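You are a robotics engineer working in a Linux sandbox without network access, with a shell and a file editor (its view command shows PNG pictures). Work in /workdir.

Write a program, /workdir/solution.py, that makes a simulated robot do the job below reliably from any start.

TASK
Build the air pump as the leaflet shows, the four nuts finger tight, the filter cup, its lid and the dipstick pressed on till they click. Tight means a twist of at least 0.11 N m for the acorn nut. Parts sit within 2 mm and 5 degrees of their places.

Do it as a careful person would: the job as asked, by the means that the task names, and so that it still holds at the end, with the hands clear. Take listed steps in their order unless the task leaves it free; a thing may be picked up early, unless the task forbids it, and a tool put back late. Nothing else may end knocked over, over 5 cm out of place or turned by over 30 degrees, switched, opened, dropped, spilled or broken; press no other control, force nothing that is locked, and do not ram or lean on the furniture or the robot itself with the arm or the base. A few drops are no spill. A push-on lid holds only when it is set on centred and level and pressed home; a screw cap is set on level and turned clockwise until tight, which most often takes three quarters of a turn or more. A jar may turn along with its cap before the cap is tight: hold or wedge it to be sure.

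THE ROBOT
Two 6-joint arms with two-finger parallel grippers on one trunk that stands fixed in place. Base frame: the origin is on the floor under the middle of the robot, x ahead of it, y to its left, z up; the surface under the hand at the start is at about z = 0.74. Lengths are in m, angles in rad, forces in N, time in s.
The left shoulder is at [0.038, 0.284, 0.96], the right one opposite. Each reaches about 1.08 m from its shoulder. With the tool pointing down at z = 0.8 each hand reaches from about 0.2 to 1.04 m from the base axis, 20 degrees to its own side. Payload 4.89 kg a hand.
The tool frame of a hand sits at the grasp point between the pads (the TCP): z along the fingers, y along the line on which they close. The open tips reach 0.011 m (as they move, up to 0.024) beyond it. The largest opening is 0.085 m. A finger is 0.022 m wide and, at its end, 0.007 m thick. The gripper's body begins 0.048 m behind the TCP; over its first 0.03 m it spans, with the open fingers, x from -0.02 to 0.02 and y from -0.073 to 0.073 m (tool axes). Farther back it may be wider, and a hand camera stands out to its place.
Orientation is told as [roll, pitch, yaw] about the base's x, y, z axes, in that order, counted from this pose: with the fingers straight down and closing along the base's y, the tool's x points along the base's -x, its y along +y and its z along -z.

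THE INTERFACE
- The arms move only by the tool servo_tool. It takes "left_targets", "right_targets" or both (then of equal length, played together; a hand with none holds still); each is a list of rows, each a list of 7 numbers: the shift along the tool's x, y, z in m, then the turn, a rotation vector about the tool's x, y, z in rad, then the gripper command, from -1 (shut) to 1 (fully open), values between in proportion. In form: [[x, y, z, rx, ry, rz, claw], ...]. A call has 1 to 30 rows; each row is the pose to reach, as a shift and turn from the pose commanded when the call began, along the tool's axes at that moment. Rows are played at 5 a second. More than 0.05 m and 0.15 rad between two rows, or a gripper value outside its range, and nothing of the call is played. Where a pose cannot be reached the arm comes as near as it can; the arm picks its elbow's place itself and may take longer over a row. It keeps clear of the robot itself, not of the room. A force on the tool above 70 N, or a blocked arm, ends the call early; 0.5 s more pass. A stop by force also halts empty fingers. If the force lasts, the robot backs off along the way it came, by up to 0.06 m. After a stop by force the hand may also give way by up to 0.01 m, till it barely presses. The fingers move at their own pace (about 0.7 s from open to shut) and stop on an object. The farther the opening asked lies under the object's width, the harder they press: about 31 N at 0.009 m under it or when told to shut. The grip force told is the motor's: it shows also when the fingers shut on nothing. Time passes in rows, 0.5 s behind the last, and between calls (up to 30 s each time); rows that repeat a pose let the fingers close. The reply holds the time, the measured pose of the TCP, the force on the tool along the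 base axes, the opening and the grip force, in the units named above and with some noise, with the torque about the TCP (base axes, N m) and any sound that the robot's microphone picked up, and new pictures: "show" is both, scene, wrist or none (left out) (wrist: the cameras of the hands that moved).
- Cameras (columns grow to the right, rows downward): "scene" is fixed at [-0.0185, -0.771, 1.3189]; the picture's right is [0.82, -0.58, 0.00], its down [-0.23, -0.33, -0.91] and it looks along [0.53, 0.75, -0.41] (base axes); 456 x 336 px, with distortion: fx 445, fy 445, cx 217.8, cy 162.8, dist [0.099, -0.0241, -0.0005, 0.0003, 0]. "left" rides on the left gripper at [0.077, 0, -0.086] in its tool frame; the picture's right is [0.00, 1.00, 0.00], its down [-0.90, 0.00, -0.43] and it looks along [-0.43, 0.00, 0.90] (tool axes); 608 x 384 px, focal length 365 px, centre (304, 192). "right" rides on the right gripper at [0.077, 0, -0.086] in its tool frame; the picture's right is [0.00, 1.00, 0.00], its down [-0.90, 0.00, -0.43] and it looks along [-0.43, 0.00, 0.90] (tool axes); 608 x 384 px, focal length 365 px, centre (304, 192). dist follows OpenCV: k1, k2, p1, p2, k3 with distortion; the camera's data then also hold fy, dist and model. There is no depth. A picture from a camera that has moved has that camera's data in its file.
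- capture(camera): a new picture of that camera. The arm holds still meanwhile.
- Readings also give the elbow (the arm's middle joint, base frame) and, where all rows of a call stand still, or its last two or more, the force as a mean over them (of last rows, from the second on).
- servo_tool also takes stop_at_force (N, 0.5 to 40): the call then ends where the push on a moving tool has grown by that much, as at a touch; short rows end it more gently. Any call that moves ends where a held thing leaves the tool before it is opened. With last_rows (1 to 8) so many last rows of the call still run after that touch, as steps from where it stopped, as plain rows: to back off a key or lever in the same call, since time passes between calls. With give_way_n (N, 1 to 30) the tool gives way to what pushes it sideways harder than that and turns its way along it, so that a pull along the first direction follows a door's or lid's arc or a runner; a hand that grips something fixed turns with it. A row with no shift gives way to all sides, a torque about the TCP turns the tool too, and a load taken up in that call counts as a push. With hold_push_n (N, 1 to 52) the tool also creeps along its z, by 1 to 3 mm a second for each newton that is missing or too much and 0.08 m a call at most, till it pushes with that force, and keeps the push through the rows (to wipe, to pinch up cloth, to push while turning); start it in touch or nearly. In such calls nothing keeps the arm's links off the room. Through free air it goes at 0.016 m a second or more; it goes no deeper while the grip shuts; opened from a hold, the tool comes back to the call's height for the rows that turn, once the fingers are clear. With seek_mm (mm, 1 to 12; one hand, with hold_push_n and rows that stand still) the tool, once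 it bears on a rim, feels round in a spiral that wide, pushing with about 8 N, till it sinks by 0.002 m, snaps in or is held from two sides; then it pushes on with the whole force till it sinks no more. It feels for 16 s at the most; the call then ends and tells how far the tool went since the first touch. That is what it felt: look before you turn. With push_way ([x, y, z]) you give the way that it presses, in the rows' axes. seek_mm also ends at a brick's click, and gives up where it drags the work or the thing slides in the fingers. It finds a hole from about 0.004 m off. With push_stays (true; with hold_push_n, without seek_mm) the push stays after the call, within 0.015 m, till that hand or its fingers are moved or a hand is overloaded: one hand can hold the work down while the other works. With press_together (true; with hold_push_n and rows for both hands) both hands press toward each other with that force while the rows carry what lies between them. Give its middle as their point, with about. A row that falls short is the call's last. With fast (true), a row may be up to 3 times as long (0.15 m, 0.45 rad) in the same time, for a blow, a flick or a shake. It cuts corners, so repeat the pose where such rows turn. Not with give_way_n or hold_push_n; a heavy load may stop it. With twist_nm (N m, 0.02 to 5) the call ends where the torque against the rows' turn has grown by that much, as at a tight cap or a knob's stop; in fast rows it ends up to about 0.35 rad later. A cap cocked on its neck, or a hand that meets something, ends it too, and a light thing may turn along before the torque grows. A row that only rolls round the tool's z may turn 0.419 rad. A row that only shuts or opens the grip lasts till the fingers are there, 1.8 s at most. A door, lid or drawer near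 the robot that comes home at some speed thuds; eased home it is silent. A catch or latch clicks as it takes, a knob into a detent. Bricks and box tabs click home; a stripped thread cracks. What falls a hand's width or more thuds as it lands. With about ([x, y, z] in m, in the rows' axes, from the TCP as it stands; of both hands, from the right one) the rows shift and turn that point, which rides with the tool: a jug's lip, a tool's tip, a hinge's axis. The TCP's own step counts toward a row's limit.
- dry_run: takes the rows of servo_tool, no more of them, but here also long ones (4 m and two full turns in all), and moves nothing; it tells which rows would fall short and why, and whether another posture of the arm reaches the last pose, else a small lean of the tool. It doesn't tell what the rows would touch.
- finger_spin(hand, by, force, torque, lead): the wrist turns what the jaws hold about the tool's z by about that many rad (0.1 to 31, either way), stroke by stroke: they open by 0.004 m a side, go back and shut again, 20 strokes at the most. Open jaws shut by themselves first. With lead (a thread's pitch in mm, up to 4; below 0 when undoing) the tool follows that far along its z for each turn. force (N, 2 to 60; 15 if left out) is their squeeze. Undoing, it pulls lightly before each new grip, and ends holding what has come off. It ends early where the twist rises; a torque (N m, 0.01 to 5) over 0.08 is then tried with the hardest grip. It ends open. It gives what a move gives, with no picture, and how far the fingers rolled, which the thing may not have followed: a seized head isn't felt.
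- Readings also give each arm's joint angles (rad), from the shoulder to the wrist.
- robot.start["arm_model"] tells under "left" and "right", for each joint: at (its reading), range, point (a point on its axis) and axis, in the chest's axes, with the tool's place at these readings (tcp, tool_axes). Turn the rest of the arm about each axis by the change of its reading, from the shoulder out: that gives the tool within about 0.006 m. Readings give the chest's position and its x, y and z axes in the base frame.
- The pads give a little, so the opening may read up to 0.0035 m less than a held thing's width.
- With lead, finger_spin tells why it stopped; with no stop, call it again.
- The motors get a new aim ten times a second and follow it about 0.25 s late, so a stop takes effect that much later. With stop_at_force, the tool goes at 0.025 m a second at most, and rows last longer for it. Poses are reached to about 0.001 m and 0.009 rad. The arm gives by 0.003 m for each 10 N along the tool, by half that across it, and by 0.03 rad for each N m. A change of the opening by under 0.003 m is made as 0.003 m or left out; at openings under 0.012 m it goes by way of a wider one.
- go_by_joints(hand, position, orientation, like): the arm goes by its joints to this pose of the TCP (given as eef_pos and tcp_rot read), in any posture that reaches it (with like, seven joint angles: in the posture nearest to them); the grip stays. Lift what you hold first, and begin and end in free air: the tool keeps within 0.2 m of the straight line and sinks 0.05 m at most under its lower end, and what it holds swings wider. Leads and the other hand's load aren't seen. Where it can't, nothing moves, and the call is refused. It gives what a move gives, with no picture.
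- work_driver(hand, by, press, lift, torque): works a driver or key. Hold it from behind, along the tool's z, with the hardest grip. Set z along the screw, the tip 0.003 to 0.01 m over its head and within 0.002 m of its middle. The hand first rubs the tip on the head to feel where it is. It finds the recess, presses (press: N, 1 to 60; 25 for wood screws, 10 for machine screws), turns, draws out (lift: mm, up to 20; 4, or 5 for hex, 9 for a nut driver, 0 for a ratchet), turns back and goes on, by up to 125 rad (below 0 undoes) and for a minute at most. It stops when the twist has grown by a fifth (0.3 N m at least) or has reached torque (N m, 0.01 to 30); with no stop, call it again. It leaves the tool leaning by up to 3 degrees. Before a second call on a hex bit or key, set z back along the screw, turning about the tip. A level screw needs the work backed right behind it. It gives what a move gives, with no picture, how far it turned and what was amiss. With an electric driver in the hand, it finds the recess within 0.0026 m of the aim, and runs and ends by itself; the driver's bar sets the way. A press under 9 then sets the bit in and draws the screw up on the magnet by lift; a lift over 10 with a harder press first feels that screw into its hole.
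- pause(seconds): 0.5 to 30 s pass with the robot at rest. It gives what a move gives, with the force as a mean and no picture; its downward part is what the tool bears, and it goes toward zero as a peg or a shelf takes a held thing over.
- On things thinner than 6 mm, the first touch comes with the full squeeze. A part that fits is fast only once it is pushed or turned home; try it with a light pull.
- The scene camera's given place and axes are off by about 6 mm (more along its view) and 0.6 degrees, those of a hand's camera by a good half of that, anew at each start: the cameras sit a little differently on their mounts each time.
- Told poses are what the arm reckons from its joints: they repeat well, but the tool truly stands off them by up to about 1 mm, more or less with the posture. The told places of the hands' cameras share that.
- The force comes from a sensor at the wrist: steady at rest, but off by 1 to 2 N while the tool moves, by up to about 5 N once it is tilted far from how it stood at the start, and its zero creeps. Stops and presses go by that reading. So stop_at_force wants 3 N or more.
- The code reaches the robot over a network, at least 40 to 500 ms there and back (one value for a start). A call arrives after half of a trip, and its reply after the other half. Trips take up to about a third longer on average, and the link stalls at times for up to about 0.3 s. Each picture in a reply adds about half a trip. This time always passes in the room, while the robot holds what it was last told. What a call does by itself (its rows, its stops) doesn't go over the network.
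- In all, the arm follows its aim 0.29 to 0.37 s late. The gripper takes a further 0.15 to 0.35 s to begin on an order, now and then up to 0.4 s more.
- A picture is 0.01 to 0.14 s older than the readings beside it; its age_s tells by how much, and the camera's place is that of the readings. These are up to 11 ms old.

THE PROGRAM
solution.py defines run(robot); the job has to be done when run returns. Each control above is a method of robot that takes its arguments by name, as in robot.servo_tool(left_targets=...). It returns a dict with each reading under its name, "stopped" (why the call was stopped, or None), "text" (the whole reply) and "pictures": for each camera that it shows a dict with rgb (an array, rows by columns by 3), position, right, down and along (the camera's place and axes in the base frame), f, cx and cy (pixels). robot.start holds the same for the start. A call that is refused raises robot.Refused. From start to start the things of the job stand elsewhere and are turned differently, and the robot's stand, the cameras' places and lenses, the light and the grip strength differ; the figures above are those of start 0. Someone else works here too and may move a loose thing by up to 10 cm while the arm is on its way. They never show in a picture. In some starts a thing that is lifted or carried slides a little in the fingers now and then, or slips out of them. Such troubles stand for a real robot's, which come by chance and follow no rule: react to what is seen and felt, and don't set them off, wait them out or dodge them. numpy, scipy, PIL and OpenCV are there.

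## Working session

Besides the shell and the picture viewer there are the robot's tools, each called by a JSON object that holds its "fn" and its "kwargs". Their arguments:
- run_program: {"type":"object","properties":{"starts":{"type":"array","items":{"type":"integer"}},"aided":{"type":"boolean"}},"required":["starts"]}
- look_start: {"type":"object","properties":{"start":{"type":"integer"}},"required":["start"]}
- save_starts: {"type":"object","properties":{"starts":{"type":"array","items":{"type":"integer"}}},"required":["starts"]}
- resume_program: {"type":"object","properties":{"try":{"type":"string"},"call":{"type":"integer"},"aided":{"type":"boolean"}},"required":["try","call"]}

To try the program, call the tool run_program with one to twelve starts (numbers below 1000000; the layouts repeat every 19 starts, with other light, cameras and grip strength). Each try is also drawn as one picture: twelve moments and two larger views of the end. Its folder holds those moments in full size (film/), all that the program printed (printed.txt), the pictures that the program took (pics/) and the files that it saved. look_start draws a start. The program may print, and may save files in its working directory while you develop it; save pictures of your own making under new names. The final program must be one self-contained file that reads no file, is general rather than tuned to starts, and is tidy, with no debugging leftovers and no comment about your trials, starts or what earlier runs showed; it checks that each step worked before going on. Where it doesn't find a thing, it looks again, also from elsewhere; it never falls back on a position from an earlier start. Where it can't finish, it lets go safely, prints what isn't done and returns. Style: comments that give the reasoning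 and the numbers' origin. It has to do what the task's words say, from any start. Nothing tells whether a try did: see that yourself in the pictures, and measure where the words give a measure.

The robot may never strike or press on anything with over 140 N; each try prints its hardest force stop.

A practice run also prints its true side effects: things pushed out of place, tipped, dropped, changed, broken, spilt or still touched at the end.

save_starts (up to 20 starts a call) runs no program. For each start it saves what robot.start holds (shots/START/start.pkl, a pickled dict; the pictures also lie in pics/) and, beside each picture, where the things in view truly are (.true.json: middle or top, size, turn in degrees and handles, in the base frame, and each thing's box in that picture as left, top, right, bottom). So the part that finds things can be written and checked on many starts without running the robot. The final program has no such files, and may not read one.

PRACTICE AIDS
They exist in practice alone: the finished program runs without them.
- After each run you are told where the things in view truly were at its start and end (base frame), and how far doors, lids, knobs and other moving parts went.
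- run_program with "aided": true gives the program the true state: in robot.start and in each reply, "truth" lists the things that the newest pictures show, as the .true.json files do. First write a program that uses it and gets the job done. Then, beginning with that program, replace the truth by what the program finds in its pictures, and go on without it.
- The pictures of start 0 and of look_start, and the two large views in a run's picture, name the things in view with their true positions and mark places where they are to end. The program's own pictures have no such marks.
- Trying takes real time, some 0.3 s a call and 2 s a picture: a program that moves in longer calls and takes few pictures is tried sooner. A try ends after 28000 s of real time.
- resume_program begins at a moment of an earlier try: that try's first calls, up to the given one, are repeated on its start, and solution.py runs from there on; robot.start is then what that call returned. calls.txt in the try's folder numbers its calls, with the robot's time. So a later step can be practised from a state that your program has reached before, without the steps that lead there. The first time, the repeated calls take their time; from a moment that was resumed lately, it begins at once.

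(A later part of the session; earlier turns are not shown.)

```bash
cd /workdir && ls -la . src dev && cat src/a_geometry.py src/b_arm.py
```

```text
.:
total 68
drwxr-xr-x  9 agent agent  4096 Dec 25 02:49 .
drwxr-xr-x 22 root  root   4096 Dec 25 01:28 ..
drwxr-xr-x  2 agent agent  4096 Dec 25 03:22 dev
drwxr-xr-x  2 agent agent  4096 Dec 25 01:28 pics
drwxr-xr-x 22 agent agent  4096 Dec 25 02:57 runs
drwxr-xr-x 21 agent agent  4096 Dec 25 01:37 shots
-rw-r--r--  1 agent agent 21165 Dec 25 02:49 solution.py
drwxr-xr-x  2 agent agent  4096 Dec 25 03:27 src
drwxr-xr-x  3 agent agent  4096 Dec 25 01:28 start0
drwxr-xr-x  2 agent agent  4096 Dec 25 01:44 v

dev:
total 132
drwxr-xr-x 2 agent agent 4096 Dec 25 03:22 .
drwxr-xr-x 9 agent agent 4096 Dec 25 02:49 ..
-rw-r--r-- 1 agent agent 2209 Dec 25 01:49 ba.py
-rw-r--r-- 1 agent agent  299 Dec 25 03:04 build.py
-rw-r--r-- 1 agent agent 5381 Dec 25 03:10 cal.pkl
-rw-r--r-- 1 agent agent 2658 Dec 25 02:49 collect0.py
-rw-r--r-- 1 agent agent  956 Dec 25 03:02 ds.py
-rw-r--r-- 1 agent agent 2080 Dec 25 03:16 env.py
-rw-r--r-- 1 agent agent  299 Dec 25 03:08 fp.pkl
-rw-r--r-- 1 agent agent  972 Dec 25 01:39 geo.py
-rw-r--r-- 1 agent agent 3694 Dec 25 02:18 lib0.py
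-rw-r--r-- 1 agent agent  499 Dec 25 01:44 mont.py
-rw-r--r-- 1 agent agent  567 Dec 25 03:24 o1.txt
-rw-r--r-- 1 agent agent  673 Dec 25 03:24 o2.txt
-rw-r--r-- 1 agent agent 2340 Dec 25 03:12 parts.pkl
-rw-r--r-- 1 agent agent 2256 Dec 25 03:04 pumpfit.py
-rw-r--r-- 1 agent agent  811 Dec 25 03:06 pumppar.pkl
-rw-r--r-- 1 agent agent  904 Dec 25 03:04 t1.py
-rw-r--r-- 1 agent agent  465 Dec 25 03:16 t10.py
-rw-r--r-- 1 agent agent 1127 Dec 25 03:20 t11.py
-rw-r--r-- 1 agent agent  314 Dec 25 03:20 t12.py
-rw-r--r-- 1 agent agent 1014 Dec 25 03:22 t13.py
-rw-r--r-- 1 agent agent  663 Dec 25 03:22 t14.py
-rw-r--r-- 1 agent agent  610 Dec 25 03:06 t2.py
-rw-r--r-- 1 agent agent 3394 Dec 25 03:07 t3.py
-rw-r--r-- 1 agent agent  947 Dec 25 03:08 t4.py
-rw-r--r-- 1 agent agent  534 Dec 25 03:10 t5.py
-rw-r--r-- 1 agent agent  825 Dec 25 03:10 t6.py
-rw-r--r-- 1 agent agent 4993 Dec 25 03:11 t7.py
-rw-r--r-- 1 agent agent 2435 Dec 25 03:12 t8.py
-rw-r--r-- 1 agent agent  300 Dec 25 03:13 t9.py

src:
total 96
drwxr-xr-x 2 agent agent  4096 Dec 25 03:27 .
drwxr-xr-x 9 agent agent  4096 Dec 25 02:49 ..
-rw-r--r-- 1 agent agent  5622 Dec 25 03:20 a_geometry.py
-rw-r--r-- 1 agent agent 14514 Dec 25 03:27 b_arm.py
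-rw-r--r-- 1 agent agent 20166 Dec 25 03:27 c_vision.py
-rw-r--r-- 1 agent agent  6400 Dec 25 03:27 d_parts.py
-rw-r--r-- 1 agent agent 12006 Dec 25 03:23 e_bench.py
-rw-r--r-- 1 agent agent  5587 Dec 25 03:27 f_grasps.py
-rw-r--r-- 1 agent agent 15830 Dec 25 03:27 g_job.py
"""Builds the air pump of the leaflet with two arms and their hand cameras.

The program measures the pump and its own camera mounts, surveys the bench, and then takes the
leaflet's steps in order. Each part is found, looked at closely, gripped, looked at again in the
fingers, set in by feel and checked in a last picture. Lengths are in m, angles in rad, forces in N.
Sizes of parts, bench fittings and gripper were measured in calibrated hand-camera pictures.
"""
import dataclasses
import functools
import itertools

import cv2
import numpy as np
from scipy.spatial import ConvexHull
from scipy.spatial.transform import Rotation

MM = 0.001
DEG = np.pi / 180
UP = np.array([0.0, 0.0, 1.0])
DOWNWARD = np.diag([-1.0, 1.0, -1.0])      # the tool's axes at roll = pitch = yaw = 0


class Failed(Exception):
    """A step cannot be done; the message tells why."""


class Mishap(Exception):
    """A move met something or the part left the fingers; the step may be tried again."""


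# ---------------------------------------------------------------------------------------------
# Geometry. A pose is a 4 x 4 matrix.
# ---------------------------------------------------------------------------------------------
def pose(position=(0, 0, 0), axes=None):
    result = np.eye(4)
    result[:3, 3] = position
    if axes is not None:
        result[:3, :3] = axes
    return result


def turn(x=0.0, y=0.0, z=0.0):
    """The rotation matrix of a rotation vector."""
    return cv2.Rodrigues(np.array([x, y, z], float))[0]


UPRIGHT, ON_SIDE, UPSIDE_DOWN = np.eye(3), turn(x=np.pi / 2), turn(x=np.pi)


def rotation_vector(axes):
    return Rotation.from_matrix(axes).as_rotvec()


def inverse(frame):
    return pose(-frame[:3, :3].T @ frame[:3, 3], frame[:3, :3].T)


def apply(frame, points):
    return np.asarray(points, float) @ frame[:3, :3].T + frame[:3, 3]


def shifted(frame, shift):
    return pose(frame[:3, 3] + shift, frame[:3, :3])


def backed(frame, distance):
    """A tool pose drawn back along its fingers."""
    return shifted(frame, -distance * frame[:3, 2])


def unit(vector):
    return vector / (np.linalg.norm(vector, axis=-1, keepdims=True) + 1e-12)


def heading(angle):
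    return np.array([np.cos(angle), np.sin(angle), 0.0])


def bearing(vector):
    return np.arctan2(vector[1], vector[0])


def wrap(angle, period=2 * np.pi):
    return (angle + period / 2) % period - period / 2


def angle_between(a, b):
    return np.arccos(np.clip(unit(a) @ unit(b), -1, 1))


def tool_axes(side, lean=0.0):
    """Fingers down, the camera toward the bearing `side`, the hand leaning that way by `lean`."""
    return turn(z=side + np.pi) @ turn(y=-lean) @ DOWNWARD


class Solids:
    """Boxes with rounded upright edges (a full rounding makes a cylinder) to keep clear of."""

    def __init__(self, items):
        self.into = np.array([inverse(frame) for frame, _, _ in items])
        self.middle = np.array([frame[:3, 3] for frame, _, _ in items])
        self.half = np.array([half for _, half, _ in items], float)
        self.rounding = np.array([rounding for _, _, rounding in items], float)

    def distances(self, points, which=slice(None)):
        """Signed distances, solids by points."""
        into, half, rounding = self.into[which], self.half[which], self.rounding[which, None]
        local = np.abs(points @ into[:, :3, :3].transpose(0, 2, 1) + into[:, None, :3, 3])
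        x, y, z = (local - half[:, None]).transpose(2, 0, 1)
        x, y = x + rounding, y + rounding
        side = np.hypot(np.maximum(x, 0), np.maximum(y, 0)) + np.minimum(np.maximum(x, y), 0) - rounding
        return np.hypot(np.maximum(side, 0), np.maximum(z, 0)) + np.minimum(np.maximum(side, z), 0)

    def clearance(self, balls):
        """The least gap to a set of balls (x, y, z, radius), told exactly up to 3 cm."""
        middle = balls[:, :3].mean(0, keepdims=True)
        extent = (np.linalg.norm(balls[:, :3] - middle, axis=1) + balls[:, 3]).max()
        near = np.flatnonzero(self.distances(middle)[:, 0] < extent + 0.03)
        if not len(near):
            return 0.03
        return min(0.03, (self.distances(balls[:, :3], near) - balls[:, 3]).min())

    def hide(self, eye, points):
        """Which of the points lie behind a solid; the last 6 mm before a point are not tested."""
        points = np.atleast_2d(points)
        ends = points + 6 * MM * unit(eye - points)
        samples = ends[:, None] + (eye - ends)[:, None] * np.linspace(0, 1, 40)[:, None] ** 1.5
        return (self.distances(samples.reshape(-1, 3)).min(0).reshape(len(points), -1) < 0).any(1)


def block(frame, x, y, z, rounding=0.0):
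    """A solid given by its ranges in mm along the axes of `frame`."""
    low, high = np.array([x, y, z], float).T * MM
    return frame @ pose((low + high) / 2), (high - low) / 2, rounding * MM


def post(frame, x, y, radius, z):
    return block(frame, (x - radius, x + radius), (y - radius, y + radius), z, radius)


def box_balls(x, y, z, spacing, radius):
    """Balls over the surface of a box that is given by its ranges; everything in mm."""
    ticks = [np.linspace(low, high, int(np.ceil((high - low) / spacing)) + 1) for low, high in (x, y, z)]
    grid = np.stack(np.meshgrid(*ticks, indexing="ij"), -1)
    shell = np.ones(grid.shape[:3], bool)
    shell[1:-1, 1:-1, 1:-1] = False
    return np.c_[grid[shell], np.full(shell.sum(), radius)] * MM


def rod_balls(start, end, radius, count):
    return np.c_[np.linspace(start, end, count), np.full(count, radius)]


def moved_balls(frame, balls):
    return np.c_[apply(frame, balls[:, :3]), balls[:, 3]]


# ---------------------------------------------------------------------------------------------
# The arms
# ---------------------------------------------------------------------------------------------
OPEN = 0.085
# Link lengths of robot.start["arm_model"]: upper arm, forearm, the wrist's side offset, the link
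# between the wrist joints, and from the last of them to the TCP.
UPPER_ARM, FOREARM, WRIST_OFFSET, WRIST_LINK, TOOL_LENGTH = 0.425, 0.392, 0.134, 0.1, 0.242
GIVE = 0.0003       # m a newton by which the arm yields along the tool; half of that across it
# The joint ranges, less a margin that also keeps the elbow and the wrist from lying straight.
JOINT_LOW = np.array([-1.9, -1.2, 0.25, -1.0, 0.4, -2.97])
JOINT_HIGH = np.array([1.9, 1.9, 2.75, 4.6, 2.7, 2.97])
# The hand camera's nominal place in the tool frame; its columns are right, down and along.
CAMERA_MOUNT = pose((0.0768, 0, -0.0866), turn(y=-25.45 * DEG) @ turn(z=90 * DEG))


def tip_reach(gap):
    """How far the finger tips stand beyond the TCP: each swings on a link 57.5 mm long."""
    return np.sqrt(0.0575 ** 2 - (gap / 2 - 0.0057) ** 2) - 0.033


@functools.lru_cache(maxsize=64)
def gripper_balls(gap):
    """The hand in the tool frame, in groups. The radii are the safety margins."""
    g, tip = gap / MM / 2, tip_reach(gap) / MM
    finger = np.vstack([box_balls((-11, 11), (g, g + 7.5), (tip - 38, tip), 7.6, 0.3),
                        box_balls((-8, 8), (g + 14, g + 14), (tip - 38, tip - 7), 8, 1)])
    links = np.vstack([box_balls((-19, 19), (g, g + 22), (tip - 42, tip - 42), 13, 3),
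                       box_balls((-19, 19), (g + 33, g + 33), (tip - 52, tip - 52), 10, 4),
                       box_balls((-19, 19), (47 + 0.6 * g,) * 2, (-60, -60), 10, 5),
                       box_balls((-19, 19), (60 + 0.25 * g,) * 2, (-95, -75), 10, 5)])
    mirror = np.array([1, -1, 1, 1])
    body = np.vstack([box_balls((-20, 20), (-40, 40), (-85, -63), 14, 6),
                      box_balls((-54, -35), (-18, 18), (-119, -84), 12, 7),     # the box opposite the camera
                      box_balls((66, 98), (-22, 22), (-114, -84), 12, 7),       # the camera
                      rod_balls((0.04, 0, -0.125), (0.07, 0, -0.11), 0.02, 3),  # its bracket
                      rod_balls((0, 0, -0.12), (0, 0, -0.26), 0.047, 7)])
    return [np.vstack([finger, finger * mirror]), np.vstack([links, links * mirror]), body]


class Arm:
    """One arm: its kinematics, its commanded pose and its moves."""

    def __init__(self, robot, name):
        self.robot, self.name = robot, name
        self.side = 1 if name == "left" else -1
        # The left arm is the right one's mirror image, so one set of formulas serves both.
        self.mirror = np.diag([1.0, -self.side, 1.0, 1.0])
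        shoulder = np.add(robot.start["chest position"], robot.start["arm_model"][name]["point"][0])
        self.shoulder = apply(self.mirror, shoulder)
        self.reply = robot.start
        self.offset = np.zeros(3)      # added to its readings, so that both arms agree on the pump's place
        self.mount = CAMERA_MOUNT
        self.aim = self.measured
        self.opening = self.gap
        self.sureness = 0              # free moves since the commanded pose was last unknown
        self.load = None               # balls round the held part, in the tool frame
        self.sounds = []

    def reading(self, what):
        return self.reply[f"{self.name}_{what}"]

    @property
    def measured(self):
        axes = Rotation.from_euler("xyz", self.reading("tcp_rot")).as_matrix() @ DOWNWARD
        return pose(self.offset + self.reading("eef_pos"), axes)

    @property
    def gap(self):
        return self.reading("finger_gap")

    def joints(self, tool):
        """The six joint angles for a tool pose, elbow up, or None where it is out of reach."""
        tool = self.mirror @ tool @ self.mirror
        x, z = tool[:3, 0], tool[:3, 2]
        wrist = tool[:3, 3] - TOOL_LENGTH * z - self.shoulder
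        if np.hypot(*wrist[:2]) < WRIST_OFFSET + 0.08:
            return None
        pan = bearing(wrist) - np.arcsin(WRIST_OFFSET / np.hypot(*wrist[:2]))
        out, across = heading(pan), heading(pan + np.pi / 2)
        pitch = np.arctan2(-z @ out, -z[2])
        link = np.cos(pitch) * out - np.sin(pitch) * UP
        far, high = (wrist - WRIST_LINK * link) @ out, (wrist - WRIST_LINK * link)[2]
        bend = (far ** 2 + high ** 2 - UPPER_ARM ** 2 - FOREARM ** 2) / (2 * UPPER_ARM * FOREARM)
        if abs(bend) >= 1:
            return None
        elbow = np.arccos(bend)
        lift = np.arctan2(far, high) - np.arctan2(FOREARM * np.sin(elbow), UPPER_ARM + FOREARM * bend)
        angles = np.array([pan, lift, elbow, lift + elbow - pitch, np.arccos(np.clip(z @ across, -1, 1)),
                           np.arctan2(-np.cross(z, link) @ x, -link @ x)])
        return angles if (angles > JOINT_LOW).all() and (angles < JOINT_HIGH).all() else None

    def forward(self, angles):
        """The tool pose at these joint angles, and balls round the forearm and the wrist."""
        pan, lift, elbow, tilt, swing, roll = angles
        out, across = heading(pan), heading(pan + np.pi / 2)
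        pitch = lift + elbow - tilt
        link = np.cos(pitch) * out - np.sin(pitch) * UP
        z = np.cos(swing) * across - np.sin(swing) * (np.sin(pitch) * out + np.cos(pitch) * UP)
        x = -np.cos(roll) * link - np.sin(roll) * np.cross(z, link)
        bend = self.shoulder + UPPER_ARM * (np.sin(lift) * out + np.cos(lift) * UP)
        end = bend + FOREARM * (np.sin(lift + elbow) * out + np.cos(lift + elbow) * UP)
        first = end + WRIST_OFFSET * across
        second = first + WRIST_LINK * link
        tool = pose(second + TOOL_LENGTH * z, np.c_[x, np.cross(z, x), z])
        balls = np.vstack([rod_balls(bend, end, 0.06, 8), rod_balls(end - 0.02 * across, first, 0.06, 5),
                           rod_balls(first - 0.02 * link, second, 0.055, 4)])
        return self.mirror @ tool @ self.mirror, moved_balls(self.mirror, balls)

    def clearance(self, tool, hand, solids):
        """The least gap of the hand (groups of balls) and the arm to the solids; -1 if out of reach."""
        angles = self.joints(tool)
        if angles is None:
            return -1.0
        links = self.forward(angles)[1]
        # The hand must not fold back onto its own forearm either.
        body = apply(tool, [(0, 0, 0), (0, 0, -0.08), (0.08, 0, -0.1)])
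        least = np.linalg.norm(body[:, None] - links[:10, :3], axis=2).min() - 0.125
        for balls in [moved_balls(tool, group) for group in hand] + [links]:
            least = min(least, solids.clearance(balls))
            if least < -0.01:
                break
        return least

    def strain(self, tool):
        """How awkward a reachable pose is: 0 with a level wrist and a well bent elbow."""
        _, lift, elbow, tilt, swing, roll = self.joints(tool)
        return ((lift + elbow - tilt) ** 2 + 0.5 * (swing - np.pi / 2) ** 2 + 0.03 * roll ** 2
                + 2 * max(0.0, 0.8 - elbow) + max(0.0, elbow - 2.4))

    def path(self, goal, solids):
        """Free poses from here to the goal: straight if that is clear, else up, across and down."""
        hand = gripper_balls(self.opening) + ([] if self.load is None else [self.load])
        start = self.aim
        if self.joints(start) is None or self.joints(goal) is None:
            return None

        def across(a, b):
            first, last = self.joints(a), self.joints(b)
            if first is None or last is None:
                return [a, b]
            count = int(max(np.abs(last - first) / (0.03, 0.04, 0.05, 0.08, 0.08, 0.12))) + 2
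            return [self.forward(angles)[0] for angles in np.linspace(first, last, count)]

        def raised(tool, height, along):
            rise = max(0.0, height - tool[2, 3])
            return backed(tool, rise / max(0.5, -tool[2, 2])) if along else shifted(tool, rise * UP)

        def free(poses):
            # Near its two ends a path may be as tight as they are; between them it keeps 12 mm,
            # which covers the corners that the lagging arm cuts.
            for tool in poses[len(poses) // 2:] + poses[:len(poses) // 2]:
                wanted = min(0.012, *(room - 0.002 + 0.1 * np.linalg.norm(tool[:3, 3] - end[:3, 3])
                                      for end, room in ends))
                if self.clearance(tool, hand, solids) < wanted:
                    return False
            return True

        ends = [(end, self.clearance(end, hand, solids)) for end in (start, goal)]
        low = min(start[2, 3], goal[2, 3])
        for height in low + np.array([0, 0.04, 0.08, 0.13, 0.18, 0.24, 0.3, 0.36]):
            for out_along, in_along in itertools.product((False, True), repeat=2):
                a, b = raised(start, height, out_along), raised(goal, height, in_along)
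                legs = [line(start, a, 0.02), across(a, b), line(b, goal, 0.02)]
                if free(sum(legs, [])):
                    return legs
        return None

    def travel(self, goal, solids):
        """Goes to a pose through free air."""
        legs = self.path(goal, solids)
        if legs is None:
            raise Mishap(f"the {self.name} hand has no free way")
        rows = [self.aim]
        for leg in legs:
            for before, tool in zip(leg, leg[1:]):
                if not small_step(rows[-1], tool):
                    rows.append(before)
            if not np.allclose(rows[-1], leg[-1]):
                rows.append(leg[-1])
        self.move(*rows[1:], goal)

    def play(self, poses, **options):
        """Plays up to 30 poses as one call and keeps track of the commanded pose."""
        back = inverse(self.aim)
        claw = float(np.clip(2 * self.opening / OPEN - 1, -1, 1))
        rows = [[*map(float, (back @ tool)[:3, 3]), *map(float, rotation_vector((back @ tool)[:3, :3])), claw]
                for tool in poses]
        self.note(self.robot.servo_tool(**{self.name + "_targets": rows}, **options))
        if not self.reply["stopped"]:
            self.aim = poses[-1]
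            return False
        # After a stop the commanded pose lies on the rows' line, as far along as the tool got.
        passed = [tool for a, b in zip([self.aim] + poses, poses) for tool in line(a, b, 0.2 * MM, 0.002)]
        here = self.measured
        self.aim = min(passed, key=lambda tool: np.linalg.norm(tool[:3, 3] - here[:3, 3])
                       + 0.01 * np.linalg.norm(tool[:3, :3] - here[:3, :3]))
        return True

    def note(self, reply):
        self.reply = reply
        if reply.get("heard"):
            self.sounds.append(str(reply["heard"]))

    def move(self, *poses, step=0.04):
        """Straight moves that are to meet nothing."""
        rows = [tool for a, b in zip((self.aim,) + poses, poses) for tool in line(a, b, step)[1:]]
        for first in range(0, len(rows), 30):
            if self.play(rows[first:first + 30]):
                self.sureness = 0
                raise Mishap(f"the {self.name} hand was stopped: {self.reply['stopped']}")
        self.anchor()

    def anchor(self):
        """Ties the commanded pose to the readings; for free air only, where the arm is not bent.

        The arm comes to rest on a grid of about 1 mm and 9 mrad, so one reading is a poor guess of
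        the commanded pose. The readings are averaged, the more the longer nothing has upset it.
        """
        error = inverse(self.aim) @ self.measured
        if np.linalg.norm(error[:3, 3]) > 2.5 * MM or np.linalg.norm(rotation_vector(error[:3, :3])) > 0.02:
            self.sureness = 0
        self.sureness += 1
        self.aim = self.aim @ pose(error[:3, 3] * max(0.25, 1 / self.sureness),
                                   turn(*rotation_vector(error[:3, :3]) * max(0.1, 1 / self.sureness)))

    def settle(self, goal, within=0.5 * MM):
        """Goes to a pose close by, and tries up to three times for the nearest point of the grid."""
        self.move(goal)
        for _ in range(3):
            error = goal[:3, 3] - self.measured[:3, 3]
            if np.hypot(*error[:2]) < within and abs(error[2]) < 2 * within:
                break
            self.play([shifted(self.aim, 0.8 * error)])

    def feel(self, shift, force, step=4 * MM):
        """Moves in a straight line till the push has grown by `force`; tells whether it did."""
        rows = line(self.aim, shifted(self.aim, shift), step)[1:]
        return any(self.play(rows[first:first + 30], stop_at_force=force) for first in range(0, len(rows), 30))

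    def grip(self, opening):
        self.opening = float(np.clip(opening, 0, OPEN))
        self.play([self.aim])

    def force(self):
        """The force on the tool at rest."""
        self.play([self.aim] * 2)
        return np.array(self.reading("mean force"))

    def ease(self, unloaded):
        """Takes back a push, so that the hand does not spring when it lets go."""
        for _ in range(4):
            push = self.force() - unloaded
            if np.linalg.norm(push) < 2.5:
                break
            along = self.aim[:3, 2]
            self.play([shifted(self.aim, 0.5 * GIVE * (push + (push @ along) * along))])

    def press(self, force, **options):
        """Pushes straight down with a force; the robot moves the commanded pose for that by itself."""
        aim = self.aim
        self.play([aim] * 10, hold_push_n=force, push_way=[float(part) for part in -aim[2, :3]], **options)
        self.aim = pose(self.measured[:3, 3], aim[:3, :3])
        self.sureness = 0

    def picture(self):
        """A view from the hand's camera, once the arm has come to rest."""
        self.play([self.aim] * 2, show="wrist")
        return HandView(self.reply["pictures"][self.name], self.measured[:3, 3], self.gap, self.mount)

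    def rebase(self, shift):
        self.offset = self.offset + shift
        self.aim = shifted(self.aim, shift)


def line(a, b, step, swing=0.14):
    """Poses from a to b, both included, no more than `step` and `swing` apart."""
    shift, rotation = b[:3, 3] - a[:3, 3], rotation_vector(a[:3, :3].T @ b[:3, :3])
    count = max(1, int(np.ceil(max(np.linalg.norm(shift) / step, np.linalg.norm(rotation) / swing))))
    return [pose(a[:3, 3] + share * shift, a[:3, :3] @ turn(*share * rotation))
            for share in np.linspace(0, 1, count + 1)]


def small_step(a, b):
    return len(line(a, b, 0.04)) == 2
```

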